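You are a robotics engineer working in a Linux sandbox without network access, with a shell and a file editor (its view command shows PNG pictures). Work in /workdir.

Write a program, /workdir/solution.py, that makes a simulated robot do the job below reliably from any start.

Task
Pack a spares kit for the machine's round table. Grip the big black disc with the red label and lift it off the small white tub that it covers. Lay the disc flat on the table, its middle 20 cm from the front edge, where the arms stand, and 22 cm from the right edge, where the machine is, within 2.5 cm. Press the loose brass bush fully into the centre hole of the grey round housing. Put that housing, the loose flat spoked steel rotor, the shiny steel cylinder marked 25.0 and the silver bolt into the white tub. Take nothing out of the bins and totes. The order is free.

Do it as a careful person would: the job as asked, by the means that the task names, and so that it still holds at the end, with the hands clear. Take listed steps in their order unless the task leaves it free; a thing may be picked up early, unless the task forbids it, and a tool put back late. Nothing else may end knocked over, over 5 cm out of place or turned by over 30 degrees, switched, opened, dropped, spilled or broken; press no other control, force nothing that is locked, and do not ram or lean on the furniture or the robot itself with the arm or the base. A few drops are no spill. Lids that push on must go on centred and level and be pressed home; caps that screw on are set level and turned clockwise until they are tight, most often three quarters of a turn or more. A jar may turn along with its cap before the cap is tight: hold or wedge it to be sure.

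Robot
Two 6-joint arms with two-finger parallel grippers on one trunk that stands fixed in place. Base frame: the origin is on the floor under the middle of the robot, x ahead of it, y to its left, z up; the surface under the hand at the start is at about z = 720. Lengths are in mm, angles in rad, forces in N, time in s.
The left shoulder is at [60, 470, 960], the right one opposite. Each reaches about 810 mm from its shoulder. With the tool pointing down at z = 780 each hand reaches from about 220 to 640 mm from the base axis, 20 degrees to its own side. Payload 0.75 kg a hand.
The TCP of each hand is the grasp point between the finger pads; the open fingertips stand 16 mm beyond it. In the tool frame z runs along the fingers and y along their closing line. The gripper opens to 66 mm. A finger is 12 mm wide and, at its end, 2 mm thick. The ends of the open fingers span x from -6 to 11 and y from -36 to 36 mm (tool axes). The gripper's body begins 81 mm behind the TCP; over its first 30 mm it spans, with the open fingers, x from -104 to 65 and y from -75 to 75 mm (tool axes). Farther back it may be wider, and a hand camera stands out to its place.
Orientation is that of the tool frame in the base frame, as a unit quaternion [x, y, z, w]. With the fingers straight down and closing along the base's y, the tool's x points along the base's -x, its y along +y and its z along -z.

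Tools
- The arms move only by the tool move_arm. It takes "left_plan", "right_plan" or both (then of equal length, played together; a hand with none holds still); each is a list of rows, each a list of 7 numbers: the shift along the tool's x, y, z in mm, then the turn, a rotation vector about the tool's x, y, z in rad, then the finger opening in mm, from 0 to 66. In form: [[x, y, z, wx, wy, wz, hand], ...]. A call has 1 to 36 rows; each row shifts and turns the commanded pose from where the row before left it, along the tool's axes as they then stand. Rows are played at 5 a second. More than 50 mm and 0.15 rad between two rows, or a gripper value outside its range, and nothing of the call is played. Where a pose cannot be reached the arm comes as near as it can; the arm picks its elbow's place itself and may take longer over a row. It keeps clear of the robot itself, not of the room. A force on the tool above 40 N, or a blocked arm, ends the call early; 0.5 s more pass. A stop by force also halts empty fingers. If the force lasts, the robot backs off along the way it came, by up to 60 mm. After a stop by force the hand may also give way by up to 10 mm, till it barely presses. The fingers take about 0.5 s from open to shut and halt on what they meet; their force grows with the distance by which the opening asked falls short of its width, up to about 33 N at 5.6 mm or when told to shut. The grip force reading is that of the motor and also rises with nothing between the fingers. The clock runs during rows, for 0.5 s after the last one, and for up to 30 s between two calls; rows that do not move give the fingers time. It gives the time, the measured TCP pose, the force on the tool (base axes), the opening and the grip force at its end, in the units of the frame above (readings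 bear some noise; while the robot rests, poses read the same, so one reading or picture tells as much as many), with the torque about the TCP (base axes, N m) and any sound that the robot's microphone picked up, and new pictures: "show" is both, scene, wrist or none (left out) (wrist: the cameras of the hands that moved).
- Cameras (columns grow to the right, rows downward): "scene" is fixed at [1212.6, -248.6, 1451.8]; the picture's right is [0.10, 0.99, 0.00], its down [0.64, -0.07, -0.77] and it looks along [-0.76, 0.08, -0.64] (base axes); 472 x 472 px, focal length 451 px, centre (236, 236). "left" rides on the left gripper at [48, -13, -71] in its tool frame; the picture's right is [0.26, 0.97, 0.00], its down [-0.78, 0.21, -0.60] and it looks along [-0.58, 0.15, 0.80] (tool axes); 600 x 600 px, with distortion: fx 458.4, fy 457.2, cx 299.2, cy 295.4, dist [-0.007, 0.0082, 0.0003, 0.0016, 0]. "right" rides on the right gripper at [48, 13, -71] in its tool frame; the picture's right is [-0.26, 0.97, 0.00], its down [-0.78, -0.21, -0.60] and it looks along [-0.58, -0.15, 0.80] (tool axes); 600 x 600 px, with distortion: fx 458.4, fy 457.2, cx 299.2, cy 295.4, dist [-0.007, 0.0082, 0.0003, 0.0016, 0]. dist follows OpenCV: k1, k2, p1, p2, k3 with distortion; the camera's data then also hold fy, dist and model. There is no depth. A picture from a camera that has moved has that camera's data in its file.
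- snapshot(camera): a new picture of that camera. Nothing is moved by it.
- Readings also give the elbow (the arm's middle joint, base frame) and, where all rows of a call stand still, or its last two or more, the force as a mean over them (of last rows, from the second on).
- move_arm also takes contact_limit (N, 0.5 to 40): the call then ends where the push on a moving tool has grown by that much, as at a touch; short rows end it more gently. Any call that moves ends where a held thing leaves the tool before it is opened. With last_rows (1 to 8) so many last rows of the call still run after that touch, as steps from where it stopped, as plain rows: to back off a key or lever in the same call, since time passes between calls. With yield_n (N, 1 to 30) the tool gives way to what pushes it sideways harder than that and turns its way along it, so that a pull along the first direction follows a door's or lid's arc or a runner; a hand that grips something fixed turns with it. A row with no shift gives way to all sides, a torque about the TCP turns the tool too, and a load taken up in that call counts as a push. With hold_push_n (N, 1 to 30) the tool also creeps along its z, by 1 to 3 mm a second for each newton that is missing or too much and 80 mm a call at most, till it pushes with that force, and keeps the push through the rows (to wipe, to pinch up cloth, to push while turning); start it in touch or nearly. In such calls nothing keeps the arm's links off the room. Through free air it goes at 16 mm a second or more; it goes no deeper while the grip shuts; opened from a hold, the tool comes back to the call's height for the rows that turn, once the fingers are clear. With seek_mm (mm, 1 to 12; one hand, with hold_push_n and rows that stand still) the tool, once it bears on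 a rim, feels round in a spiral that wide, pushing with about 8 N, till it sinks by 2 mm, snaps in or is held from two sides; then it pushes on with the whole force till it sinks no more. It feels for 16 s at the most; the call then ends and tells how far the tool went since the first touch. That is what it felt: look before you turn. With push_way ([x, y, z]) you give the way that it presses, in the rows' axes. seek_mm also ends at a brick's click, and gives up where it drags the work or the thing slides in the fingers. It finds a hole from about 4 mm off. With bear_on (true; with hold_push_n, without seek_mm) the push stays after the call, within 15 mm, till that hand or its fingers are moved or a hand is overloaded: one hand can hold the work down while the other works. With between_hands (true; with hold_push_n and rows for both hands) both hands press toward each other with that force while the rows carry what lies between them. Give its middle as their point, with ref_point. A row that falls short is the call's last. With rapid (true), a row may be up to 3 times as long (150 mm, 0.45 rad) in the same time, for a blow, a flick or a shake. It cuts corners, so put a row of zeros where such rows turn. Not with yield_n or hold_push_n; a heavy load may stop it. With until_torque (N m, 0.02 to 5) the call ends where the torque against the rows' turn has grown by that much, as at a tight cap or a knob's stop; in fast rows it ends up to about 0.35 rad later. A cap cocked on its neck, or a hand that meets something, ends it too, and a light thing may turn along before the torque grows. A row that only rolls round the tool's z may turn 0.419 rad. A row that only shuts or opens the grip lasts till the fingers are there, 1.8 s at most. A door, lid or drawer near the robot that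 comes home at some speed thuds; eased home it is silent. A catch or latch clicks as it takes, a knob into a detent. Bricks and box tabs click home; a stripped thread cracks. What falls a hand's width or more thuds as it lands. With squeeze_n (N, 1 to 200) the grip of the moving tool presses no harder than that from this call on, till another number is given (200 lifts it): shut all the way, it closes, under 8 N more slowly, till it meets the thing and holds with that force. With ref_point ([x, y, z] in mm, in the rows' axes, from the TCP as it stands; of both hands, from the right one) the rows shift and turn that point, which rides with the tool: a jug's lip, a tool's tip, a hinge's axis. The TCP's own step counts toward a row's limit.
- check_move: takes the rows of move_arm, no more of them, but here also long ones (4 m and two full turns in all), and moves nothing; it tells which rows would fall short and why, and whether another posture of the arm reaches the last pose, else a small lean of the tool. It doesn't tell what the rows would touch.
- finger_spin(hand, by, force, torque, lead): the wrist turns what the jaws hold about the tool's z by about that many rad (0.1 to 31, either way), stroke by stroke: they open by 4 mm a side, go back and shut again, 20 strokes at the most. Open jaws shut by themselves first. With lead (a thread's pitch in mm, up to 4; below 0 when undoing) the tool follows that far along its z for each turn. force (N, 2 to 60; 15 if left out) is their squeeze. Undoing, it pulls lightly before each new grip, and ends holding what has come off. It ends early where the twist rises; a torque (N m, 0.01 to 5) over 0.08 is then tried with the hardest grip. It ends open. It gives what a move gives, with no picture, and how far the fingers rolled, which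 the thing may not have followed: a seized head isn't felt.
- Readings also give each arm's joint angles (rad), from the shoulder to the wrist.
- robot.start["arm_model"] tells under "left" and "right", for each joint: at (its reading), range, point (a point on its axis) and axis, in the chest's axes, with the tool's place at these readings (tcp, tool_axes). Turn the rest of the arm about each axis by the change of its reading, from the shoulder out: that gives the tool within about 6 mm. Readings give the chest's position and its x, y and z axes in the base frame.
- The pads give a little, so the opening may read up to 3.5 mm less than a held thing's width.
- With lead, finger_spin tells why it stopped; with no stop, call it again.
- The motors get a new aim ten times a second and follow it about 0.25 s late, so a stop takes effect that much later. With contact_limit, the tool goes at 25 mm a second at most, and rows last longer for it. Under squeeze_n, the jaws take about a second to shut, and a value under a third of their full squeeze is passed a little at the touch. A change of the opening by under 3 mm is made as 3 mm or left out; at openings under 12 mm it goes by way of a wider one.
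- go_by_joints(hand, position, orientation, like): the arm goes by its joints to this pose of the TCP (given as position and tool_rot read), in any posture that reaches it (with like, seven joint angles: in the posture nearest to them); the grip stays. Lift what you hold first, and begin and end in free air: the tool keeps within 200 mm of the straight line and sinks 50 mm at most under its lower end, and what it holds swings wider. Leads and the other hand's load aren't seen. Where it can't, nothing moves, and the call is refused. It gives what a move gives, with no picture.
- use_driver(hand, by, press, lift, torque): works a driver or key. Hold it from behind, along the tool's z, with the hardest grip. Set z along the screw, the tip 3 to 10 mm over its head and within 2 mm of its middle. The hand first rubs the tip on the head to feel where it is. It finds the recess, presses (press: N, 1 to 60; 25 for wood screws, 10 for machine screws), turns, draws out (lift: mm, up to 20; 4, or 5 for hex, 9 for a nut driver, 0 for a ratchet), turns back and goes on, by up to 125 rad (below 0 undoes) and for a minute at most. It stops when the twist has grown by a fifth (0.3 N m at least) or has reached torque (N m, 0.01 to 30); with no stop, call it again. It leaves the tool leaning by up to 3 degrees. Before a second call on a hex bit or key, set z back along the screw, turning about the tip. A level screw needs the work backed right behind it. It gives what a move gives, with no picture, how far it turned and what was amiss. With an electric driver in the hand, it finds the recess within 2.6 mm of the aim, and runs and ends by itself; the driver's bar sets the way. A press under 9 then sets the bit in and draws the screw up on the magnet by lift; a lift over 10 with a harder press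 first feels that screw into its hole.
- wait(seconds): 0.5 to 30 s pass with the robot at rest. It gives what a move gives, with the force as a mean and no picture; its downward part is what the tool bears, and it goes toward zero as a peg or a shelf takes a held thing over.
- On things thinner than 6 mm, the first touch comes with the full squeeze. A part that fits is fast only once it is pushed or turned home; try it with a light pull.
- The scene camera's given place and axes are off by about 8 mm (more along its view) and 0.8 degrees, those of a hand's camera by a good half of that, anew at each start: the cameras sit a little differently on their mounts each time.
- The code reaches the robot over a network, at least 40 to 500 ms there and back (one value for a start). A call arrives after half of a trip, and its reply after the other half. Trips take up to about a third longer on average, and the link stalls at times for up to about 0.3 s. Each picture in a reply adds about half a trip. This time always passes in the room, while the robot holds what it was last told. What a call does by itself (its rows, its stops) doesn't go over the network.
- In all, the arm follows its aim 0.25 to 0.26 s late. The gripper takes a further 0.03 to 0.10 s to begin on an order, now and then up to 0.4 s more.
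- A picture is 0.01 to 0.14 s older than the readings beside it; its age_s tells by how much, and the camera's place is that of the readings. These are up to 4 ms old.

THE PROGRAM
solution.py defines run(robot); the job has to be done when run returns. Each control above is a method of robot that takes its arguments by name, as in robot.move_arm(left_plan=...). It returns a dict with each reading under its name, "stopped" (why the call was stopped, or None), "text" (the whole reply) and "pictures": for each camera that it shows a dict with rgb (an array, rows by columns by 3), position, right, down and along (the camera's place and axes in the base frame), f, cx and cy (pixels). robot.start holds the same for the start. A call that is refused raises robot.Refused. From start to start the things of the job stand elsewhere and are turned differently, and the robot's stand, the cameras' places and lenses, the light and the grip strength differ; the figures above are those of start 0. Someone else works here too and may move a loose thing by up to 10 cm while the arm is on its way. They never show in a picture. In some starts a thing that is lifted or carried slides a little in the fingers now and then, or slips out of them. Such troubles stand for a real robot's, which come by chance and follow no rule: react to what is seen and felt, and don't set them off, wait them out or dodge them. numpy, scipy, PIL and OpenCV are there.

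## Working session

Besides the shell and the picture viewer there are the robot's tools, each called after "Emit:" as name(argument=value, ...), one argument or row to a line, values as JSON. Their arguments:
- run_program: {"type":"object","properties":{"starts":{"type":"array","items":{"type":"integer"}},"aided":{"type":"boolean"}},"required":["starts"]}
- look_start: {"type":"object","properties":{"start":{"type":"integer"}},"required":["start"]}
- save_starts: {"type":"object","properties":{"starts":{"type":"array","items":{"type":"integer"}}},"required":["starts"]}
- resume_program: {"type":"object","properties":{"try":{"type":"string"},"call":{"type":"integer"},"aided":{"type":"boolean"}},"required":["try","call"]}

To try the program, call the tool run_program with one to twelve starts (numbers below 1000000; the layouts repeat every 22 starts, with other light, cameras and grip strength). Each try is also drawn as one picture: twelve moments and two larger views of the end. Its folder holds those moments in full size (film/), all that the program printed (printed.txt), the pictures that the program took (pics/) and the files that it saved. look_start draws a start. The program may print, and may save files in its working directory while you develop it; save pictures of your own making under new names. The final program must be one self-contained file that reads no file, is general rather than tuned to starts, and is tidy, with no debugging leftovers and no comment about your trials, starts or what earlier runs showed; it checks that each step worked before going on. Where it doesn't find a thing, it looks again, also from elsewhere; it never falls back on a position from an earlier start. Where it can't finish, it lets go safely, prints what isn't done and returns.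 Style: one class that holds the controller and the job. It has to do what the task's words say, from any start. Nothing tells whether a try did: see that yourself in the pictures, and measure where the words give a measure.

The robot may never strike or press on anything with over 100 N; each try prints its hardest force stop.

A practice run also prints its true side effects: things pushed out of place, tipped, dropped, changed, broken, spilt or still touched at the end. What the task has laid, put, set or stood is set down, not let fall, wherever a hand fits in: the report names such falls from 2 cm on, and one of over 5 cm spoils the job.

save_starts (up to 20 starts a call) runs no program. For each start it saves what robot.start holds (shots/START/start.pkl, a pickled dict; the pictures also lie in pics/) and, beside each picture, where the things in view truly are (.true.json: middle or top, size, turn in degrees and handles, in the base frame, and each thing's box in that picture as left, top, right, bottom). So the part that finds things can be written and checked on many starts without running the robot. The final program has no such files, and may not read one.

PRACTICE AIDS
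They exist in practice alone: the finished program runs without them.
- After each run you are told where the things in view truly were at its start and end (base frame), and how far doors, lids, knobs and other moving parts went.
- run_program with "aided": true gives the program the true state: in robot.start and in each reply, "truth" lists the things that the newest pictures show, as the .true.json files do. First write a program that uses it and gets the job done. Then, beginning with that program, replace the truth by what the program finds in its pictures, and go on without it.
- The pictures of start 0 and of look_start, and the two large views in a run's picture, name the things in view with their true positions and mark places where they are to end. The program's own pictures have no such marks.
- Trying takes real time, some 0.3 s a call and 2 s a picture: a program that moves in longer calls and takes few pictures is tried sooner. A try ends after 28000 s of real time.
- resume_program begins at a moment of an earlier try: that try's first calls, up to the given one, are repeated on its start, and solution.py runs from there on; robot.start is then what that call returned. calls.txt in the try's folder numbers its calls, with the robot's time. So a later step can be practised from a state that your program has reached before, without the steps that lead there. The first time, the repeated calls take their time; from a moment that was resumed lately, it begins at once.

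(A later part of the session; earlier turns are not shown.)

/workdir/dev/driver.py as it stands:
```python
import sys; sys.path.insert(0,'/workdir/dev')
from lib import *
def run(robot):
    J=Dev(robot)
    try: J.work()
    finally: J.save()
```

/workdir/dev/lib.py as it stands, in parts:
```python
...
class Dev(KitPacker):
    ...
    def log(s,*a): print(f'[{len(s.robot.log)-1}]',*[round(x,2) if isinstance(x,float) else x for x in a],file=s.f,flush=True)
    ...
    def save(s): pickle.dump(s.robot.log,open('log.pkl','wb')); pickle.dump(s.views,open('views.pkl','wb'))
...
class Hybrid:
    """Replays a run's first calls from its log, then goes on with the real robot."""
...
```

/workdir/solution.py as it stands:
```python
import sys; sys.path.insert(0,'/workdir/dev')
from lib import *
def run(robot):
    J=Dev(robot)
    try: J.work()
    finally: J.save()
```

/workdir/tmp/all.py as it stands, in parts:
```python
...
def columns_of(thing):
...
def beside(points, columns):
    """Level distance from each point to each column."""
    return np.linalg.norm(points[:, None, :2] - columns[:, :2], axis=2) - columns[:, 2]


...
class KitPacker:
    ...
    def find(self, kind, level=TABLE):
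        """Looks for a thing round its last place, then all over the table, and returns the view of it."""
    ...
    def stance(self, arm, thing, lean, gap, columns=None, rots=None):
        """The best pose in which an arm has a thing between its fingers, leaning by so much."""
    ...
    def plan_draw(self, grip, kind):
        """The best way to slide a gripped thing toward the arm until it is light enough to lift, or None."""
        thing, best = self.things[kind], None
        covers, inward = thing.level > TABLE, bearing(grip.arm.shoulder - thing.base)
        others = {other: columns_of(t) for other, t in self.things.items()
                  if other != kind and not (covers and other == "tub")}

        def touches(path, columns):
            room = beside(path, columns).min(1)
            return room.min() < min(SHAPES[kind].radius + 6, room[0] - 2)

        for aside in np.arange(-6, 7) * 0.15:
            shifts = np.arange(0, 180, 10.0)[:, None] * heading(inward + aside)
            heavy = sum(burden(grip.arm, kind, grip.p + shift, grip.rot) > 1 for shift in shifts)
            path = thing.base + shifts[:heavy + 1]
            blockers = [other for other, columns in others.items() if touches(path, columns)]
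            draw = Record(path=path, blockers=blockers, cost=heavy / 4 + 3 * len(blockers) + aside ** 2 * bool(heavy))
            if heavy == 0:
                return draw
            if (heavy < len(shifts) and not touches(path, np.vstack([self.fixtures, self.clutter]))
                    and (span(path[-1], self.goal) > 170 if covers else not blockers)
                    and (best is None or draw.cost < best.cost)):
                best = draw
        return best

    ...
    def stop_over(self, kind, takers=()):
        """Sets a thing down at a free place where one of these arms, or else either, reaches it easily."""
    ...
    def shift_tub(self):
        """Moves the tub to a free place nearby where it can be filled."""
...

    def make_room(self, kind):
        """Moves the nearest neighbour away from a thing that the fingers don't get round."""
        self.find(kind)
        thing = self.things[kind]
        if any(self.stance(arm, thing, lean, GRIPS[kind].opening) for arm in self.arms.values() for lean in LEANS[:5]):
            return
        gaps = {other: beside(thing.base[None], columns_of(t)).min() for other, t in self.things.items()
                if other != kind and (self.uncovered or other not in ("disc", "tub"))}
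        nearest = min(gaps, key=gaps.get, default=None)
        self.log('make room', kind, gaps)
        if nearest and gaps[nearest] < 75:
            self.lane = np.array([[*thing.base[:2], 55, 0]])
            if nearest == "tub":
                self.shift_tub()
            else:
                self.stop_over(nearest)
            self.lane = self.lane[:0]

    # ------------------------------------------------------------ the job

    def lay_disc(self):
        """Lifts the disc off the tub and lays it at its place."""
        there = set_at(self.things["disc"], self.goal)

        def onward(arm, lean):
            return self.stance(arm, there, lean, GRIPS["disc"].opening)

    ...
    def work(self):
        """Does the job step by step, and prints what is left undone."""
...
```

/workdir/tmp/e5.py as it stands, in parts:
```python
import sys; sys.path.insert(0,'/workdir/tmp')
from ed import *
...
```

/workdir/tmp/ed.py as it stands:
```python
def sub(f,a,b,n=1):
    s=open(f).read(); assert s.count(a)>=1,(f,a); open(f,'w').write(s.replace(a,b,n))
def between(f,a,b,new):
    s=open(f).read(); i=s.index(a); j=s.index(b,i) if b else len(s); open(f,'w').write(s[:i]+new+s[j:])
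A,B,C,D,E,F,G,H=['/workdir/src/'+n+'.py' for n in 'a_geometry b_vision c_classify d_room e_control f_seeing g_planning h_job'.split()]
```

```bash
cd /workdir && cat src/a_geometry.py src/b_vision.py src/c_classify.py
```

```text
"""Packs a spares kit: uncovers the tub, presses the bush into the housing and fills the tub.

The arms are soft and their readings are off by degrees, so everything is measured with the
hand cameras. The fingers' outline tells where a camera sits on its hand, the round parts on
the table tell the errors of the joints, and each grip is aimed anew from close by.
Lengths are in mm and angles in rad, in the base frame.
"""
from contextlib import suppress
from itertools import product
from types import SimpleNamespace as Record

import cv2
import numpy as np
from scipy.spatial.transform import Rotation

HANDS = ("left", "right")
JOINTS = [0, 1, 3, 4, 5, 6]
UP = np.array([0.0, 0.0, 1.0])
TABLE = 720.0
OPEN = 66.0
SEAT = 16.0  # how high the foot of the bush is over the table when it is pressed home

# A finger in the tool frame: the middle of its end, half its width and its thickness there,
# and by how much its near, far, inner and outer sides flare per mm behind the end.
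TIP = np.array([3.3, 0.0, 17.0])
TIP_HALF, TIP_THICK = 5.0, 1.55
FLARE_NEAR, FLARE_FAR, FLARE_IN, FLARE_OUT = 0.206, 0.349, 0.093, 0.424


# ---------------------------------------------------------------- geometry

def turn(vector):
    return cv2.Rodrigues(np.asarray(vector, float))[0]


def turn_vector(matrix):
    return Rotation.from_matrix(matrix).as_rotvec()


def nearest_rotation(axes):
    return Rotation.from_matrix(np.array(axes).T).as_matrix()


def skew(v):
    return np.array([[0, -v[2], v[1]], [v[2], 0, -v[0]], [-v[1], v[0], 0]])


def heading(angle):
    """Level unit vector(s) at this angle from the x axis."""
    return np.stack([np.cos(angle), np.sin(angle), np.zeros_like(angle)], -1)


def bearing(vector):
    return float(np.arctan2(vector[1], vector[0]))


def wrap(angle, period=2 * np.pi):
    return (angle + period / 2) % period - period / 2


def span(a, b):
    """Level distance between two points."""
    return float(np.hypot(a[0] - b[0], a[1] - b[1]))


def at_height(point, height):
    return np.array([point[0], point[1], TABLE + height])


def tool_down(yaw, lean=0.0, roll=0.0):
    """Fingers down and the camera facing yaw, the tips swung ahead by lean and to the left by roll."""
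    return turn(yaw * UP) @ turn([roll, 0, 0]) @ turn([0, -lean, 0]) @ np.diag([-1.0, 1.0, -1.0])


def tool_yaw(rot):
    return bearing(np.cross(rot[:, 1], UP))


def forward(arm, q):
    """Position and axes of the tool at these joint angles, and the Jacobian."""
    rot, shift, axes, points = np.eye(3), np.zeros(3), [], []
    for axis, point, angle in zip(arm.axes, arm.points, q - arm.q_model):
        axes.append(rot @ axis)
        points.append(rot @ point + shift)
        step = turn(axis * angle)
        shift, rot = shift + rot @ (point - step @ point), rot @ step
    p = rot @ arm.p_model + shift
    axes = np.array(axes)
    return p, rot @ arm.rot_model, np.vstack([np.cross(axes, p - np.array(points)).T, axes.T])


def inverse(arm, p, rot, q):
    """Joint angles near q that give this tool pose, or None."""
    weight = np.array([1, 1, 1, 200, 200, 200.0])
    for _ in range(40):
        p_now, rot_now, jac = forward(arm, q)
        error = np.r_[p - p_now, turn_vector(rot @ rot_now.T)] * weight
        if np.abs(error).max() < 0.01:
            return q
        jac = jac * weight[:, None]
        step = jac.T @ np.linalg.solve(jac @ jac.T + 4 * np.eye(6), error)
        q = q + step * min(1.0, 0.3 / np.abs(step).max())
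    return None


def true_pose(arm, q):
    """Where the tool truly is when the joints read q, and the Jacobian."""
    p, rot, jac = forward(arm, q + arm.errors[:6])
    return p + arm.errors[6:9], rot, jac


def true_joints(arm, p, rot, q):
    """The joint readings near q at which the tool truly has this pose, or None."""
    q = inverse(arm, p - arm.errors[6:9], rot, q + arm.errors[:6])
    if q is not None:
        q = q - arm.errors[:6]
        if np.all((q > arm.limits[0] + 0.05) & (q < arm.limits[1] - 0.05)) and q[2] > 0.55:
            return q
    return None


def camera_pose(arm, q):
    """A hand camera's true place and axes. Its tilt is about the fingertips, which fix its place."""
    p, rot, _ = true_pose(arm, q)
    tilt = turn(arm.errors[9:])
    return p + rot @ (TIP + tilt @ (arm.camera_p - TIP)), rot @ tilt @ arm.camera_rot


def sight_of(arm, q, point):
    """A point in a camera's frame, and how that changes with the arm's errors and the point's x and y."""
    p, rot, jac = true_pose(arm, q)
    eye, eye_rot = camera_pose(arm, q)
    motion = np.c_[jac[:3] - skew(point - p) @ jac[3:], np.eye(3), -skew(point - p - rot @ TIP) @ rot]
    return (point - eye) @ eye_rot, -eye_rot.T @ motion, eye_rot[:2].T


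def read_pose(reply, hand):
    return np.array(reply[hand + "_position"]), Rotation.from_quat(reply[hand + "_tool_rot"]).as_matrix()


def project(view, points):
    c = (points - view.p) @ view.rot
    depth = np.maximum(c[..., 2], 1.0)
    x, y = c[..., 0] / depth, c[..., 1] / depth
    k1, k2, p1, p2 = view.dist[:4]
    r2 = np.minimum(x * x + y * y, 2.0)
    k = 1 + k1 * r2 + k2 * r2 * r2
    return np.stack([x * k + 2 * p1 * x * y + p2 * (r2 + 2 * x * x),
                     y * k + p1 * (r2 + 2 * y * y) + 2 * p2 * x * y], -1) * view.f + view.centre


def sample(image, uv):
    """Bilinear values of an image at points, zero outside it."""
    flat = uv.reshape(-1, 2).astype(np.float32)
    grid = np.resize(flat, (len(flat) // 512 + 1, 512, 2))
    values = cv2.remap(image, grid[..., 0], grid[..., 1], cv2.INTER_LINEAR)
    return values.reshape(-1, *image.shape[2:])[:len(flat)].reshape(uv.shape[:-1] + image.shape[2:])


# ---------------------------------------------------------------- outlines

# Round things: the height of the face that is matched, the outer radius, and the circles that
# show as (radius, height, side); side 1 is the half toward the camera, -1 the other, 0 all.
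HOUSING = [(24, 21, -1), (23.2, 21.8, 1), (24, 0.5, 1), (20.5, 22, 0), (12.2, 22, 1)]
SHAPES = {
    "disc": Record(top=46.0, radius=90.0, circles=[(90, 45.5, -1), (90, 45.5, 1), (90, 0, 1)]),
    "housing": Record(top=22.0, radius=24.0, circles=HOUSING + [(6.1, 22, 0)]),
    "bushed housing": Record(top=22.0, radius=24.0, circles=HOUSING + [(10.2, 28.9, 0), (3.8, 29, 0)]),
    "bush": Record(top=13.0, radius=10.5, circles=[(10.2, 12.9, 0), (3.8, 13, 0)]),
    "cylinder": Record(top=25.0, radius=24.0, circles=[(23.9, 24.8, -1), (23.9, 24.8, 1)]),
    "rotor": Record(top=9.5, radius=27.0, circles=[(26.8, 9.2, -1), (21.8, 9.5, 0), (9.6, 12, -1)]),
    "bolt": Record(top=7.0, radius=30.0, circles=None),
    "tub": Record(top=60.0, radius=72.0, circles=None),
}


def segment(start, end, count):
    """Points along a line, and its direction at each."""
    start, end = np.array(start, float), np.array(end, float)
    way = (end - start) / np.linalg.norm(end - start)
    return start + np.linspace(0.08, 0.92, count)[:, None] * (end - start), np.tile(way, (count, 1))


def joined(parts):
    return np.vstack([p for p, _ in parts]), np.vstack([t for _, t in parts])


def round_outline(circles, eye):
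    parts = []
    for radius, height, side in circles:
        out = heading(np.linspace(0, 2 * np.pi, int(24 + 1.5 * radius), endpoint=False))
        points = radius * out + height * UP
        sight = eye - points
        facing = (out * sight).sum(1) / np.linalg.norm(sight, axis=1)
        shown = facing > 0.05 if side > 0 else facing < 0.05 if side < 0 else np.isfinite(facing)
        parts.append((points[shown], np.cross(UP, out[shown])))
    return joined(parts)


def tub_outline():
    parts = []
    for angle in np.arange(4) * np.pi / 2:
        out, along = heading(angle), heading(angle + np.pi / 2)
        for half in (58.7, 52.8):
            middle = half * out + 60 * UP
            parts.append(segment(middle - 48 * along, middle + 48 * along, 16))
    return joined(parts)


def outline(kind, base, yaw, eye):
    """Points and tangents of a thing's edges as seen from eye; base is the middle of its foot."""
    rot = turn(yaw * UP)
    eye = (eye - base) @ rot
    points, tangents = tub_outline() if kind == "tub" else round_outline(SHAPES[kind].circles, eye)
    return points @ rot.T + base, tangents @ rot.T


def finger_corners(gap, side, back):
    """Corners of a finger's section so far behind its end: near and far inner, far and near outer."""
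    near, far = TIP[0] + TIP_HALF + FLARE_NEAR * back, TIP[0] - TIP_HALF - FLARE_FAR * back
    inner, outer = gap / 2 + FLARE_IN * back, gap / 2 + TIP_THICK + FLARE_OUT * back
    return np.array([[x, side * y, TIP[2] - back]
                     for x, y in ((near, inner), (far, inner), (far, outer), (near, outer))])


def finger_outline(gap):
    parts = []
    for side in (-1, 1):
        end, root = finger_corners(gap, side, 0), finger_corners(gap, side, 30)
        for a, b in ((end[0], end[1]), (end[1], root[1]), (root[3], end[3])):
            parts.append(segment(*(a, b)[::-side], 10))
    return joined(parts)


# ---------------------------------------------------------------- edges

def image_normals(view, points, tangents):
    uv = project(view, points)
    along = project(view, points + 0.05 * tangents) - uv
    along /= np.linalg.norm(along, axis=1, keepdims=True) + 1e-9
    return uv, np.c_[along[:, 1], -along[:, 0]]


def find_edges(view, uv, normals, reach):
    """How far along each normal the nearest strong edge lies, and whether there is one."""
    steps = np.arange(-np.ceil(reach) - 3, np.ceil(reach) + 3.1, 0.5)
    profile = sample(view.smooth, uv[:, None] + steps[None, :, None] * normals[:, None])
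    slope = np.linalg.norm(profile[:, 2:] - profile[:, :-2], axis=2)
    steps = steps[1:-1]
    peak = (slope[:, 1:-1] >= slope[:, :-2]) & (slope[:, 1:-1] >= slope[:, 2:])
    off = steps[1:-1] / reach
    merit = np.sqrt(slope[:, 1:-1]) * peak * np.exp(-0.5 * off ** 2) * (np.abs(off) < 1.3)
    row, best = np.arange(len(uv)), merit.argmax(1) + 1
    a, b, c = slope[row, best - 1], slope[row, best], slope[row, best + 1]
    offset = steps[best] + 0.25 * np.clip((a - c) / np.minimum(a - 2 * b + c, -1e-9), -2, 2)
    edge, tangents = uv + offset[:, None] * normals, normals[:, ::-1] * [-1, 1]
    aslant = np.linalg.norm(sample(view.smooth, edge + tangents) - sample(view.smooth, edge - tangents), axis=1) / 2
    beside = np.minimum(slope[row, np.maximum(best - 5, 0)], slope[row, np.minimum(best + 5, len(steps) - 1)])
    return offset, (merit.max(1) > 0) & (b - beside > 1.2 * view.grain) & (aslant < 0.7 * b)


def fit_edges(view, model, x, steps, prior, reaches, usable):
    """Moves the parameters x until the model's outline lies on the picture's edges.

    model(x) gives points and tangents, and prior is the weight that holds x where it began.
    Returns x, its covariance, and the shares of the outline that are in view and that fit.
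    """
    start = x
    for reach in reaches:
        points, tangents = model(x, None)
        uv, normals = image_normals(view, points, tangents)
        offset, found = find_edges(view, uv, normals, reach)
        in_view = usable(uv, normals)
        jac = np.stack([((project(view, model(x + d, x)[0]) - uv) * normals).sum(1) / d.sum()
                        for d in np.diag(steps)], 1)
        change = np.zeros(len(x))
        for scale in (reach, reach / 2, reach / 4, reach / 4):
            miss = offset - jac @ change
            weight = (found & in_view) / (1 + (miss / max(scale, 0.6)) ** 2) ** 2
            normal = jac.T @ (jac * weight[:, None]) + prior
            change = np.linalg.solve(normal, jac.T @ (weight * offset) + prior @ (start - x))
        x = x + change
    fits = found & in_view & (np.abs(offset - jac @ change) < max(1.2, reaches[-1] / 2))
    return x, np.linalg.inv(normal), in_view.mean(), fits.sum() / max(in_view.sum(), 1)


def fit_mount(view, gap):
    """Where a camera sits in the tool frame, by the fingers' outline: a shift and its merit.

    The view is given in the tool frame, at the camera's nominal place.
    """
    points, tangents = finger_outline(gap)
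    normals = image_normals(view, points, tangents)[1]
    grid = np.mgrid[-14:14.1:0.8, -14:14.1:0.8, -14:14.1:2].reshape(3, -1).T @ view.rot.T
    uv = project(view, points[::2] - grid[:, None])
    outside, inside = (sample(view.grey, uv + s * normals[::2]) for s in (4, -4))
    shift = grid[np.clip(np.log((outside + 0.05) / (inside + 0.05)), -0.7, 0.7).mean(1).argmax()]
    shift, _, in_view, fit = fit_edges(
        view, lambda x, _: (points - x, tangents), shift, [0.1] * 3, np.eye(3) / 100, (6, 3, 2),
        lambda uv, n: (sample(view.grey, uv + 5 * n) > 0.45) & (sample(view.grey, uv - 5 * n) < 0.45))
    return Record(shift=shift, merit=in_view * fit)


def refine(view, kind, base, yaw, slack, height_slack):
    """Fits a thing's outline to the picture from a guess that may be off by slack."""
    def model(x, seen_as):
        eye = view.p if seen_as is None else x[:3] + turn((x[3] - seen_as[3]) * UP) @ (view.p - seen_as[:3])
        return outline(kind, x[:3], x[3], eye)

    top = base + SHAPES[kind].top * UP
    scale = view.f[0] / max((top - view.p) @ view.rot[:, 2], 40.0)
    last = max(1.5, 0.6 * scale)
    reaches = np.geomspace(max(slack * scale, last), last, 4)
    prior = np.diag([1e-4, 1e-4, 4 / height_slack ** 2, 1.0 if SHAPES[kind].circles is None else 1e6])
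    x, cov, in_view, fit = fit_edges(view, model, np.r_[base, yaw], [0.1, 0.1, 0.1, 0.002], prior,
                                     reaches, lambda uv, n: sample(view.free, uv) > 0.9)
    return Record(kind=kind, base=x[:3], yaw=x[3], cov=cov[:3, :3], in_view=in_view, fit=fit, scale=scale,
                  doubt=0.008)


# ---------------------------------------------------------------- finding things

def make_view(picture):
    """A picture prepared for matching, its colours scaled so that the table is about 1."""
    rgb = picture["rgb"].astype(np.float32)
    few = rgb[::4, ::4].reshape(-1, 3)
    bright = few[few.sum(1) >= np.percentile(few.sum(1), 70)]
    colour = rgb / np.maximum(np.median(bright, axis=0), 30)
    smooth = cv2.GaussianBlur(np.sqrt(colour + 0.05), (0, 0), 0.9)
    grey = cv2.GaussianBlur(colour.mean(2), (0, 0), 0.9)
    slope = np.linalg.norm(smooth[::4, 1::4] - smooth[::4, :-1:4], axis=2)
    return Record(colour=colour, smooth=smooth, grey=grey,
                  grain=max(float(np.median(slope[grey[::4, :-1:4] > 0.6])), 0.002) + 0.001,
                  f=np.array([picture["f"], picture.get("fy", picture["f"])]),
                  centre=np.array([picture["cx"], picture["cy"]]), dist=picture.get("dist", np.zeros(5)))


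def unhidden(view, bodies):
    """1 where none of these convex bodies, each given by its corners, hides the picture."""
    free = np.ones(view.grey.shape, np.uint8)
    for corners in bodies:
        cv2.fillConvexPoly(free, cv2.convexHull(project(view, corners).round().astype(np.int32)), 0)
    return cv2.erode(free, np.ones((9, 9), np.uint8), borderValue=0).astype(np.float32)


def plan_view(view, middle, reach, height, step):
    """The picture laid onto a level plane: rows run along x and columns along y."""
    ticks = np.arange(-reach, reach + step / 2, step)
    points = np.stack(np.broadcast_arrays(middle[0] + ticks[:, None], middle[1] + ticks, middle[2] + height), -1)
    sight = points - view.p
    uv = project(view, points).astype(np.float32)
    scale = view.f[0] / np.linalg.norm(sight, axis=2)
    steep = (-sight[..., 2] * scale / view.f[0] > 0.4) & (sight @ view.rot[:, 2] > 20)
    blur = 0.5 * step * view.f[0] / max(view.p[2] - middle[2] - height, 60)
    smooth = cv2.GaussianBlur(view.smooth, (0, 0), blur) if blur > 0.8 else view.smooth
    return Record(points=points, step=step, pixels=scale * step,
                  image=cv2.remap(smooth, uv, None, cv2.INTER_LINEAR, borderMode=cv2.BORDER_REPLICATE),
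                  free=cv2.remap(view.free, uv, None, cv2.INTER_LINEAR) * steep)


def edge_field(plan, grain):
    """Direction of the edges as cos and sin of twice their angle, and their strength, at most 1."""
    gx, gy = (cv2.Sobel(plan.image, -1, *d) / 8 for d in ((0, 1), (1, 0)))
    strength = (gx * gx + gy * gy).sum(2)
    norm = plan.free / (strength + (3 * grain * np.minimum(plan.pixels, 1.5)) ** 2)
    fields = (gx * gx - gy * gy).sum(2), 2 * (gx * gy).sum(2), strength
    return [(f * norm).astype(np.float32) for f in fields]


def outline_response(fields, points, tangents, step):
    """At each place of a plan view, how well the edges there follow this outline."""
    half = int(np.abs(points[:, :2]).max() / step) + 4
    rows, cols = (points[:, :2] / step + half).round().astype(int).T
    angle = 2 * np.arctan2(tangents[:, 0], -tangents[:, 1])
    response = 0
    for field, value in zip(fields, (np.cos(angle), np.sin(angle))):
        kernel = np.zeros((2 * half + 1,) * 2, np.float32)
        np.add.at(kernel, (rows, cols), value / len(points))
        response = response + cv2.filter2D(field, -1, cv2.GaussianBlur(kernel, (0, 0), 0.7),
                                           borderType=cv2.BORDER_CONSTANT)
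    return response


def candidates(view, kind, middle, reach, sizes):
    """The places within reach of middle where the edges look most like this thing from above."""
    shape = SHAPES[kind]
    step = 3.0 if kind == "disc" else 1.5 if kind == "tub" or reach > 200 and kind != "bush" else 1.0
    plan = plan_view(view, middle, reach + shape.radius, shape.top, step)
    fields = edge_field(plan, view.grain)
    if shape.circles:
        rings = {(r, shape.top, 0) for r, height, _ in shape.circles if abs(height - shape.top) < 3}
        tries = [(s, 0.0, round_outline([(r * s, h, 0) for r, h, _ in rings], 1e4 * UP)) for s in sizes]
    else:
        tries = [(1.0, yaw, outline(kind, np.zeros(3), yaw, 1e4 * UP))
                 for yaw in np.arange(0, np.pi / 2, np.pi / 36)]
    responses = np.array([outline_response(fields, *lines, step) for _, _, lines in tries])
    best = responses.max(0) * (np.linalg.norm(plan.points[..., :2] - middle[:2], axis=2) <= reach)
    found = []
    for _ in range(5):
        row, col = np.unravel_index(best.argmax(), best.shape)
        if best[row, col] < 0.15:
            break
        yaw = tries[responses[:, row, col].argmax()][1]
        found += [(view.p + (plan.points[row, col] - view.p) / size - shape.top * UP, yaw) for size in sizes]
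        cv2.circle(best, (int(col), int(row)), int(0.6 * shape.radius / step), 0, -1)
    return found


def ring_colours(view, base, height, radii):
    """Colours on level rings round a point, where they are in view."""
    points = base + height * UP + np.array(radii)[:, None, None] * heading(np.linspace(0, 2 * np.pi, 36))
    uv = project(view, points.reshape(-1, 3))
    colours = sample(view.colour, uv)[sample(view.free, uv) > 0.9]
    return colours if len(colours) else np.full((1, 3), np.nan)


def yellowness(colours):
    return (np.minimum(colours[..., 0], colours[..., 1]) - colours[..., 2]) / (colours.sum(-1) + 0.1)


def blueness(colours):
    return (colours[..., 2] - colours[..., 1]) / (colours.sum(-1) + 0.1)


def redness(colours):
    return (colours[..., 0] - colours[..., 1:].max(-1)) / (colours.sum(-1) + 0.1)


def looks_right(view, seen):
    """Whether a fitted outline has the colours of the thing that was looked for."""
    shape = SHAPES[seen.kind]
    if seen.in_view < 0.6 or seen.fit < 0.55:
        return False

    def rings(*radii, height=shape.top):
        return ring_colours(view, seen.base, height, radii)

    def level(colours):
        return np.median(colours.mean(1))

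    if seen.kind == "tub":
        return True
    if not np.percentile(rings(shape.radius + 16, shape.radius + 22, height=0).mean(1), 65) > 0.55:
        return False
    if seen.kind == "disc":
        return level(rings(30, 50, 75)) < 0.5 and np.mean(redness(rings(66, 74, 82)) > 0.2) > 0.01
    if seen.kind in ("bush", "bushed housing"):
        height = SHAPES["bush"].top + SEAT * (seen.kind != "bush")
        face, hole = rings(6, 8, height=height), rings(0.5, 1.5, 2.5, height=height)
        glares = level(face) > 1.0 and np.median(yellowness(hole)) > 0.03
        return (glares or np.median(yellowness(face)) > 0.05) and level(hole) < 0.75 * level(face)
    hub = np.median(blueness(rings(6, 7.5, height=12 if seen.kind == "rotor" else shape.top)))
    if seen.kind == "rotor":
        return hub > 0.035 > np.median(blueness(rings(16, 24)))
    if seen.kind == "housing":
        return (0.3 < level(rings(14, 16, 18, 22)) < 0.88 and np.percentile(blueness(rings(8, 10, 12)), 85) < 0.035
                and level(rings(1, 2.5)) < 0.55 * level(rings(8, 10)))
    label = rings(*range(2, 14)).mean(1)
    return (seen.fit > 0.68 and level(rings(1, 3, 5)) > 0.5 and abs(hub) < 0.025
            and 0.12 < np.percentile(label, 3) < 0.8 * np.percentile(label, 80))


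def bolt_zones(along, across):
    """The shank, the head's wings, the table at both sides and beyond both ends, from above."""
    x, y = along, np.abs(across)
    wide = np.where(x < -16, 9, 5)
    return ((np.abs(x) < 28) & (y < 4.5), (np.abs(x + 25.5) < 3.5) & (y > 5) & (y < 9),
            (np.abs(x) < 33) & (y > wide + 5) & (y < wide + 11), (np.abs(np.abs(x) - 39) < 4) & (y < 9))


def gleam(view, base, yaw):
    """How much brighter than both its sides a line along a bolt's shank is; a mere edge has no such line."""
    points = (base + SHAPES["bolt"].top * UP + np.arange(-14, 22, 2.0)[:, None, None] * heading(yaw)
              + np.arange(-9, 9.1, 0.75)[:, None] * heading(yaw + np.pi / 2))
    levels = sample(view.smooth, project(view, points)).mean(2)
    sides = np.maximum(np.minimum.accumulate(levels, 1), np.minimum.accumulate(levels[:, ::-1], 1)[:, ::-1])
    return np.percentile((levels - sides).max(1), 30)


def find_bolt(view, middle, reach, on_table, least=0.7):
    """The bolt shows as a patch of fine detail of its shape, with shade and gleam, on the smooth table."""
    step = 1.5 if reach > 100 else 1.0
    plan = plan_view(view, middle, reach + 45, SHAPES["bolt"].top, step)
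    grey = plan.image.mean(2)
    detail = np.abs(grey - cv2.GaussianBlur(grey, (0, 0), 2.0 / step))
    busy = np.clip(cv2.GaussianBlur(detail, (0, 0), 1.0 / step) / 0.012 - 0.4, 0, 1)
    free = cv2.erode((plan.free * on_table(plan.points)).astype(np.float32), np.ones((5, 5)))
    busy = busy * free + 0.25 * (1 - free)
    dx, dy = np.mgrid[-45:45.1:step, -45:45.1:step]
    yaws = np.arange(0, 2 * np.pi, np.pi / 18)

    def zones(yaw, shift=(0, 0)):
        c, s = np.cos(yaw), np.sin(yaw)
        x, y = dx - shift[0], dy - shift[1]
        return bolt_zones(c * x + s * y, c * y - s * x)

    def kernel(*place):
        return sum(w * z / z.sum() for w, z in zip((0.75, 0.25, -0.8, -0.6), zones(*place))).astype(np.float32)

    def bolt_at(row, col, yaw):
        patch, levels = (cv2.getRectSubPix(image, dx.shape, (float(col), float(row))) for image in (busy, grey))
        shank, wings, flanks, _ = zones(yaw)
        shaded = np.percentile(levels[shank | wings], 10) < 0.92 * np.percentile(levels[flanks], 75)
        tries = list(product(yaw + np.linspace(-0.12, 0.12, 7), product(range(-3, 4), repeat=2)))
        merits = np.array([(patch * kernel(*place)).sum() for place in tries])
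        weights = np.exp((merits - merits.max()) / 0.02)
        yaw, shift = (np.average([place[i] for place in tries], 0, weights) for i in (0, 1))
        base = np.r_[plan.points[row, col, :2] + shift, middle[2]]
        return Record(kind="bolt", base=base, yaw=yaw, cov=None, in_view=1.0, scale=plan.pixels[row, col] / step,
                      fit=shaded * (merits.max() + min(gleam(view, base, yaw), 0.2) - 0.1))

    scores, found = np.array([cv2.filter2D(busy, -1, kernel(yaw)) for yaw in yaws]), []
    best = scores.max(0) * (np.linalg.norm(plan.points[..., :2] - middle[:2], axis=2) <= reach) * (grey > 0.5)
    while len(found) < 4 and best.max() > least - 0.1:
        row, col = np.unravel_index(best.argmax(), best.shape)
        found.append(bolt_at(row, col, yaws[scores[:, row, col].argmax()]))
        best *= np.linalg.norm(plan.points - plan.points[row, col], axis=2) > 40
    return max((seen for seen in found if seen.fit > least), key=lambda seen: seen.fit, default=None)


def detect(view, kind, middle, reach, rough=False):
    """The best match for a round thing or the tub within reach of middle, or None."""
    best = None
    for base, yaw in candidates(view, kind, middle, reach, (0.9, 0.95, 1.0, 1.05, 1.1) if rough else (1.0,)):
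        seen = refine(view, kind, base, yaw, 6 if kind == "disc" else 2.5, 20)
        seen.doubt *= 5 if rough else 1
        if looks_right(view, seen) and (best is None or seen.fit > best.fit + 0.02):
            best = seen
    return best


def trace(view, kind, base, yaw, reach):
    """The outline of a thing that is known to be near base, be it in shade or partly hidden; or None."""
    guesses = [(base, yaw)] + [(base + 4.5 * out, yaw) for out in heading(np.arange(6) * np.pi / 3)]
    fits = [refine(view, kind, *guess, 4.0, 2.0) for guess in guesses + candidates(view, kind, base, reach, (1.0,))]
    fits = [seen for seen in fits if seen.in_view > 0.12 and seen.fit > 0.5 and span(seen.base, base) < reach]
    return max(fits, key=lambda seen: seen.fit * seen.in_view ** 0.5 - span(seen.base, base) / 55, default=None)


def flange_gap(view, base):
    """By how much the bush stands proud of its seat in a housing near base, or None if it isn't in it."""
    bush = trace(view, "bush", base + SEAT * UP, 0.0, 12.0)
    if bush is None:
        return None
    top = bush.base + SHAPES["bush"].top * UP
    hidden = unhidden(view, [top + 10.5 * heading(np.arange(16) * np.pi / 8) - np.array([8 * UP, 0 * UP] * 8)])
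    housing = trace(Record(**{**vars(view), "free": view.free * hidden}), "housing", base, 0.0, 12.0)
    if housing is None:
        return None
    sight = top - view.p
    on_axis = bush.base + sight * ((housing.base - top)[:2] @ sight[:2]) / (sight[:2] @ sight[:2])
    return on_axis[2] - housing.base[2] - SEAT if span(on_axis, housing.base) < 2 else None
```

```bash
cd /workdir && cat > tmp/e90.py <<'EOF'
import sys; sys.path.insert(0,'/workdir/tmp')
from ed import *
sub(B,"Record(points=points, step=step, pixels=scale * step,","Record(points=points, pixels=scale * step,")
sub(E,"""        self.deeper = {"bolt\"""","""        self.wedged = set()  # things that no hand gets at; the tub may push them aside
        self.deeper = {"bolt\"""")
sub(G,"""            draw = Record(path=path, blockers=blockers, cost=heavy / 4 + 3 * len(blockers) + aside ** 2 * bool(heavy))
""","""            bother = sum(15 if other in self.wedged else 3 for other in blockers)
            draw = Record(path=path, blockers=[other for other in blockers if other not in self.wedged],
                          cost=heavy / 4 + bother + aside ** 2 * bool(heavy))
""")
between(H,'    def make_room(self, kind):','    # ------------------------------------------------------------ the job','''    def make_room(self, kind):
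        """Moves the nearest neighbour away from a thing that the fingers don't get round, if that can help."""
        self.find(kind)
        thing = self.things[kind]
        gaps = {other: beside(thing.base[None], columns_of(t)).min() for other, t in self.things.items()
                if other != kind}
        nearest = min(gaps, key=gaps.get)
        self.log('make room', kind, gaps)
        if gaps[nearest] > 75 or nearest in ("disc", "tub") and not self.uncovered or any(
                self.stance(arm, thing, lean, GRIPS[kind].opening) for arm in self.arms.values() for lean in LEANS[:5]):
            self.wedged.add(kind)
            return
        self.lane = np.array([[*thing.base[:2], 55, 0]])
        if nearest == "tub":
            self.shift_tub()
        else:
            self.stop_over(nearest)
        self.lane = self.lane[:0]

''')
EOF
python3 tmp/e90.py && cp dev/driver.py solution.py && grep -n "\.step" src/*.py
```

```text
(no output)
```

Emit:
run_program(
  starts=[254],
  aided=true,
)

```text
start 254: the program ran to its end; ended at 576 s after 235 calls; force stops 0; side effects: none; picture: runs/040_start254/film.png
truly, at the start (base frame, mm): disc middle [497.0, 0.0, 773.0], turned -90.0 degrees; tall housing middle [341.0, 95.0, 735.0], turned -174.0 degrees; rotor middle [394.0, 282.0, 726.0], turned 105.0 degrees; weighing tub middle [497.0, 0.0, 750.0], turned -90.0 degrees; setting master middle [456.0, 152.0, 732.0], turned -1.0 degrees; bolt middle [393.0, -125.0, 729.0], turned 36.0 degrees; parts scale tare button middle [351.0, 425.0, 739.0], slid to -0.0 (shut 0.0, open 2.0); brass bush middle [387.0, 160.0, 726.0], turned -90.0 degrees; parts scale middle [437.0, 480.0, 729.0], turned -90.0 degrees
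truly, at the end (base frame, mm): disc middle [516.0, -280.0, 748.0], turned -144.0 degrees; tall housing middle [485.0, 23.0, 739.0], turned 178.0 degrees; rotor middle [494.0, -18.0, 755.0], turned 86.0 degrees; weighing tub middle [491.0, 0.0, 750.0], turned -84.0 degrees; setting master middle [498.0, -22.0, 736.0], turned -12.0 degrees; parts scale tare button middle [351.0, 425.0, 739.0], slid to -0.0 (shut 0.0, open 2.0); parts scale middle [437.0, 480.0, 729.0], turned -90.0 degrees
truly, parts that move: parts scale tare button slides from 0 (shut) to 2 (open) mm: -0 at the start, -0 to -0 on the way, -0 at the end
The kit is packed.
```

```bash
cd /workdir && grep -v "  mv \|  ->" runs/040_start254/out.txt | cut -c1-220 | sed -n 12,110p
```

```text
[22] grip disc right lean 26.0 yaw 47.22 cost 9.37 draw [-54.3 -58.7   0. ] ['bolt']
[22] grip bolt right lean 0.0 yaw 37.31 cost 0.66 draw [0. 0. 0.] []
[26]   see bolt [ 391.  -127.7  720. ] yaw 40 fit 0.97 view 1.00 truth ([393.0, -125.0, 729.0], 720.0, 36.0, 0)
[33] stopover bolt [ 375. -210.  720.]
[38] grip disc right lean 26.0 yaw 47.22 cost 6.37 draw [-54.3 -58.7   0. ] []
[41]   see disc [494.4  -4.3 745.8] yaw -0 fit 1.00 view 0.39 truth ([497.0, 0.0, 773.0], 745.0, -90.0, 0)
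[56]   see disc [ 510.6 -284.5  721.9] yaw -0 fit 0.99 view 0.94 truth ([516.0, -280.0, 748.0], 720.0, -144.0, 0)
[58]   see tub [437.  -61.7 720.1] yaw 1 fit 1.00 view 1.00 truth ([441.0, -60.0, 750.0], 720.0, -89.0, 0)
[58] grip bush left lean 0.0 yaw -44.0 cost 0.0 draw [0. 0. 0.] []
[62]   see bush [383.6 158.4 717. ] yaw 0 fit 1.00 view 1.00 truth ([387.0, 160.0, 726.0], 720.0, -90.0, 0)
[64]   see bush [381.6 158.8 720.1] yaw -0 fit 0.88 view 1.00 truth ([387.0, 160.0, 726.0], 720.0, -90.0, 0)
[70]   see bush [335.2  94.9 778.3] yaw 0 fit 0.94 view 0.79 truth ([341.0, 97.0, 785.0], 779.0, -100.0, 0)
[70]   see housing [335.7  93.  720.4] yaw -0 fit 0.94 view 0.72 truth ([341.0, 95.0, 735.0], 720.0, -174.0, 0)
[70] rel [-0.5  2.  58.2]
[72]   see bush [336.7  92.  756.4] yaw -0 fit 0.87 view 0.79 truth ([342.0, 94.0, 764.0], 757.0, -99.0, 0)
[72]   see housing [335.7  93.3 720. ] yaw -0 fit 0.93 view 0.63 truth ([341.0, 95.0, 735.0], 720.0, -174.0, 0)
[72] rel [ 0.9 -1.3 36.4]
[74]   press 4.0 [336.6  91.1 765.4] [5.1, -5.0, 7.9]
[76]   see bush [333.2  94.8 741.7] yaw -0 fit 0.98 view 0.78 truth ([340.0, 96.0, 747.0], 740.0, -100.0, 1)
[76]   see housing [334.   94.3 719.8] yaw -0 fit 0.90 view 0.52 truth ([339.0, 96.0, 735.0], 720.0, -174.0, 0)
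[76] rel [-0.8  0.5 21.9]
[76] miss [-0.7 -0.3 -0.5] aim [ 0.5 -0.7  0. ]
[77]   press 16.0 [335.2  92.3 762.4] [1.5, -2.2, 14.4]
[79]   see bush [332.   96.1 739.1] yaw -0 fit 0.98 view 0.78 truth ([338.0, 97.0, 744.0], 737.0, -99.0, 1)
[79]   see housing [332.9  95.4 719.8] yaw -0 fit 0.93 view 0.51 truth ([338.0, 97.0, 735.0], 720.0, -174.0, 0)
[79] rel [-0.9  0.6 19.2]
[85]   press 27.0 [336.6  91.1 766.4] [3.9, -6.0, 24.7]
[86] top press [-0.6  1.4  0.2]
[89]   see bushed housing [332.8  96.3 720.2] yaw -0 fit 0.92 view 1.00 truth ([337.0, 98.0, 735.0], 720.0, -174.0, 0)
[89] proud -0.09 True [736.0, 749.0]
[89] grip bolt right lean 5.0 yaw 42.53 cost 3.92 draw [0. 0. 0.] []
[93]   see bolt [ 374.1 -209.4  720. ] yaw 41 fit 0.97 view 1.00 truth ([377.0, -208.0, 729.0], 720.0, 39.0, 0)
[101]   see tub [435.1 -61.8 720.9] yaw 91 fit 0.85 view 0.52 truth ([441.0, -60.0, 750.0], 720.0, -89.0, 0)
[103] short 0.94
[109]   see tub [441.1 -62.  719.2] yaw 3 fit 1.00 view 1.00 truth ([445.0, -60.0, 750.0], 720.0, -86.0, 0)
[109] in tub bolt None None
[109]   see bolt NONE truth ([481.0, -46.0, 733.0], 724.0, 93.0, 0)
[109] grip cylinder left lean 5.0 yaw -39.2 cost 5.37 draw [0. 0. 0.] []
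[112]   see cylinder [453.8 151.2 719.3] yaw 0 fit 1.00 view 1.00 truth ([456.0, 152.0, 732.0], 720.0, -1.0, 0)
[114]   see cylinder [453.2 150.5 719.9] yaw 0 fit 0.92 view 1.00 truth ([456.0, 152.0, 732.0], 720.0, -1.0, 0)
[118] stopover cylinder [360.  30. 720.]
[123] grip cylinder right lean 10.0 yaw 89.04 cost 3.13 draw [0. 0. 0.] []
[126]   see cylinder [359.4  31.3 719.6] yaw 0 fit 0.81 view 1.00 truth ([364.0, 33.0, 732.0], 720.0, -17.0, 0)
[128]   see cylinder [361.5  29.6 721. ] yaw -0 fit 0.88 view 1.00 truth ([364.0, 33.0, 732.0], 720.0, -17.0, 0)
[136]   see tub [441.9 -62.8 719.4] yaw 94 fit 0.93 view 0.64 truth ([445.0, -60.0, 750.0], 720.0, -86.0, 0)
[138] short 1.22
[144]   see tub [443.1 -66.9 717.6] yaw 5 fit 0.96 view 1.00 truth ([446.0, -64.0, 750.0], 720.0, -85.0, 0)
[144] in tub cylinder [-23.1  -3.1   1.4] 1.0
[144] grip bushed housing left lean 5.0 yaw -53.68 cost 4.41 draw [0. 0. 0.] []
[147]   see bushed housing [333.1  95.4 721.1] yaw -0 fit 0.92 view 1.00 truth ([337.0, 98.0, 735.0], 720.0, -174.0, 0)
[149]   see bushed housing [333.5  93.7 720. ] yaw 0 fit 0.83 view 1.00 truth ([337.0, 98.0, 735.0], 720.0, -174.0, 0)
[154] stopover bushed housing [360.  15. 720.]
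[159] grip bushed housing right lean 10.0 yaw 103.23 cost 3.36 draw [0. 0. 0.] []
[162]   see bushed housing [360.8  14.  720.6] yaw -0 fit 0.81 view 1.00 truth ([364.0, 19.0, 735.0], 720.0, -175.0, 0)
[164]   see bushed housing [361.7  14.4 720.9] yaw -0 fit 0.78 view 1.00 truth ([364.0, 19.0, 735.0], 720.0, -175.0, 0)
[171]   see tub [441.9 -68.1 719.7] yaw 5 fit 0.88 view 0.53 truth ([446.0, -64.0, 750.0], 720.0, -85.0, 0)
[173] short 1.12
[179]   see tub [437.8 -63.2 717.9] yaw 5 fit 1.00 view 1.00 truth ([441.0, -59.0, 750.0], 720.0, -85.0, 0)
[179] in tub bushed housing [23.   3.4  4.8] 0.79
[179] grip rotor left lean 5.0 yaw -29.72 cost 6.35 draw [0. 0. 0.] []
[182]   see rotor [393.2 280.7 721. ] yaw -0 fit 0.80 view 1.00 truth ([394.0, 282.0, 726.0], 720.0, 105.0, 0)
[184]   see rotor [391.8 280.6 720.1] yaw 0 fit 0.65 view 1.00 truth ([394.0, 282.0, 726.0], 720.0, 105.0, 0)
[188] stopover rotor [360.  30. 720.]
[194] grip rotor right lean 10.0 yaw 89.05 cost 4.01 draw [0. 0. 0.] []
[197]   see rotor [360.   28.9 719.4] yaw 0 fit 0.72 view 1.00 truth ([363.0, 32.0, 726.0], 720.0, 79.0, 0)
[199]   see rotor [360.8  29.1 720.8] yaw -0 fit 0.67 view 1.00 truth ([363.0, 32.0, 726.0], 720.0, 79.0, 0)
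[207]   see tub [437.3 -62.5 719.9] yaw 5 fit 0.89 view 0.65 truth ([441.0, -59.0, 750.0], 720.0, -85.0, 0)
[209] short 0.05
[215]   see tub [438.5 -62.4 717.7] yaw 5 fit 1.00 view 1.00 truth ([441.0, -59.0, 750.0], 720.0, -85.0, 0)
[215] in tub rotor None None
[215]   see rotor NONE truth ([444.0, -78.0, 755.0], 749.0, 85.0, 0)
[215] pinch right 26.0 4.62 [437.7 -63.3 719.8] -> [492.5  -2.6 720. ]
[218]   see tub [441.8 -64.2 719.6] yaw 5 fit 0.93 view 0.34 truth ([441.0, -59.0, 750.0], 720.0, -85.0, 0)
[230]   see tub [489.1  -3.4 718.5] yaw 6 fit 1.00 view 1.00 truth ([491.0, 0.0, 750.0], 720.0, -84.0, 0)
[232]   see disc [ 511.8 -283.9  718.9] yaw 0 fit 0.99 view 0.99 truth ([516.0, -280.0, 748.0], 720.0, -144.0, 0)
[234]   see tub [489.3  -3.5 719.1] yaw 6 fit 1.00 view 1.00 truth ([491.0, 0.0, 750.0], 720.0, -84.0, 0)
```

View /workdir/runs/040_start254/film.png

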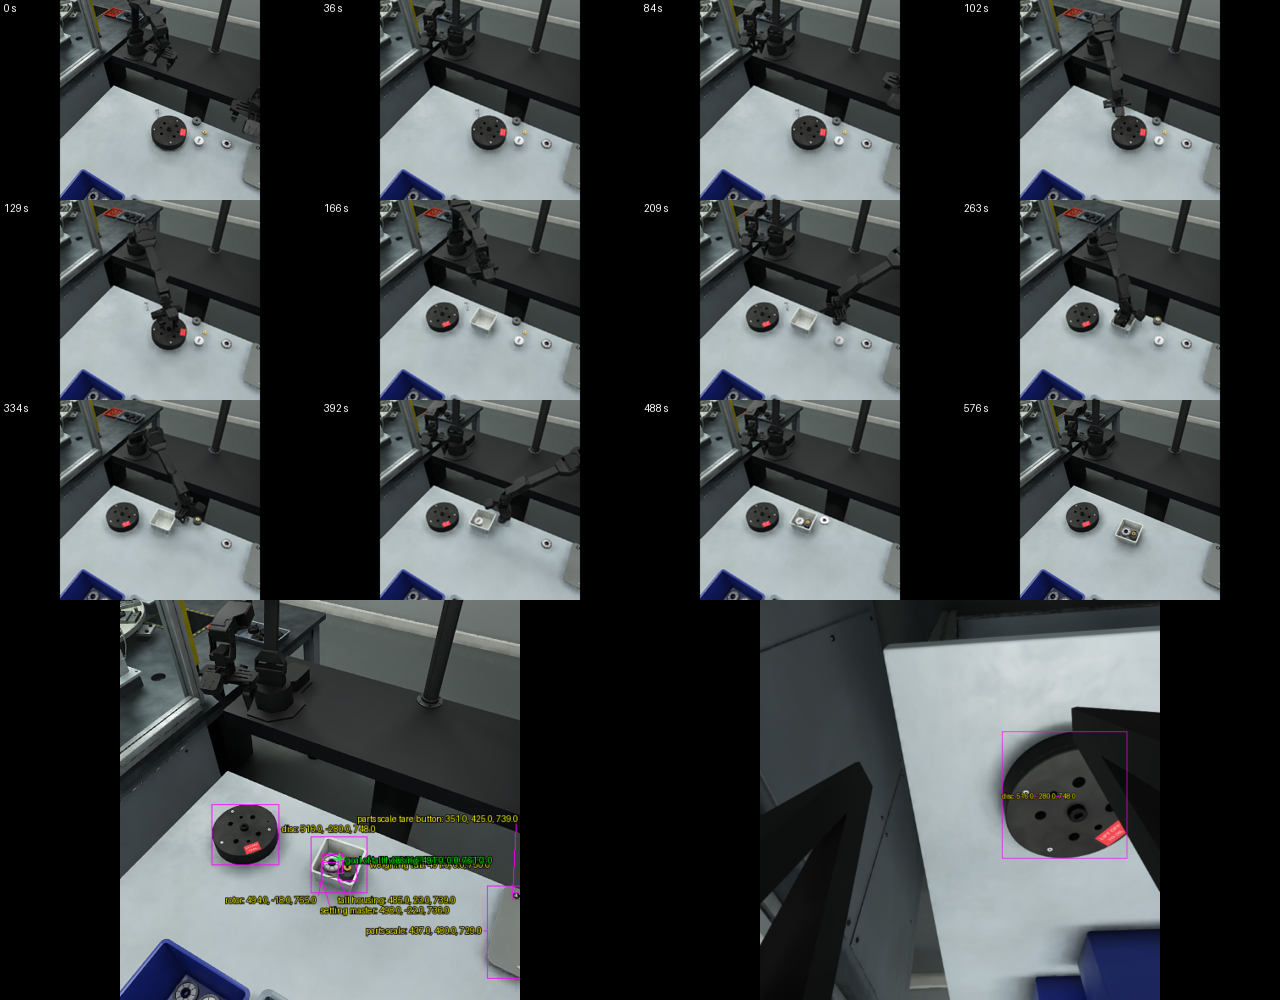

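```bash
cd /workdir && cat > solution.py <<'EOF'
import sys; sys.path.insert(0,'/workdir/dev')
from lib import *
def run(robot):
    J=Dev(Hybrid(robot,'039_start254',55))
    try: J.work()
    finally: J.save()
EOF
```

```text
(no output)
```

Emit:
resume_program(
  try="039_start254",
  call=55,
  aided=true,
)

```text
start 254: the program ran to its end; ended at 633 s after 196 calls; force stops 0; side effects: none; picture: runs/041_start254/film.png
truly, at the start (base frame, mm): disc middle [497.0, 0.0, 773.0], turned -90.0 degrees; tall housing middle [341.0, 95.0, 735.0], turned -174.0 degrees; rotor middle [394.0, 282.0, 726.0], turned 105.0 degrees; weighing tub middle [497.0, 0.0, 750.0], turned -90.0 degrees; setting master middle [456.0, 152.0, 732.0], turned -1.0 degrees; bolt middle [393.0, -125.0, 729.0], turned 36.0 degrees; parts scale tare button middle [351.0, 425.0, 739.0], slid to -0.0 (shut 0.0, open 2.0); brass bush middle [387.0, 160.0, 726.0], turned -90.0 degrees; parts scale middle [437.0, 480.0, 729.0], turned -90.0 degrees
truly, at the end (base frame, mm): disc middle [522.0, -279.0, 748.0], turned -143.0 degrees; stores table top [520.0, -50.0, 720.0], turned -90.0 degrees; tall housing middle [491.0, 27.0, 739.0], turned 158.0 degrees; rotor middle [505.0, -17.0, 755.0], turned 55.0 degrees; weighing tub middle [496.0, 3.0, 750.0], turned -85.0 degrees; setting master middle [499.0, -20.0, 736.0], turned 176.0 degrees; bolt middle [531.0, 24.0, 731.0], turned 89.0 degrees; parts scale tare button middle [351.0, 425.0, 739.0], slid to -0.0 (shut 0.0, open 2.0); parts scale middle [437.0, 480.0, 729.0], turned -90.0 degrees
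truly, parts that move: parts scale tare button slides from 0 (shut) to 2 (open) mm: -0 at the start, -0 to -0 on the way, -0 at the end
Setback: the bolt is not between the fingers
Setback: the right arm was stopped in row 5 (right hand): the held thing left the tool; the commanded pose is now the measured one
Setback: no hand gets at the bolt
The kit is packed.
```

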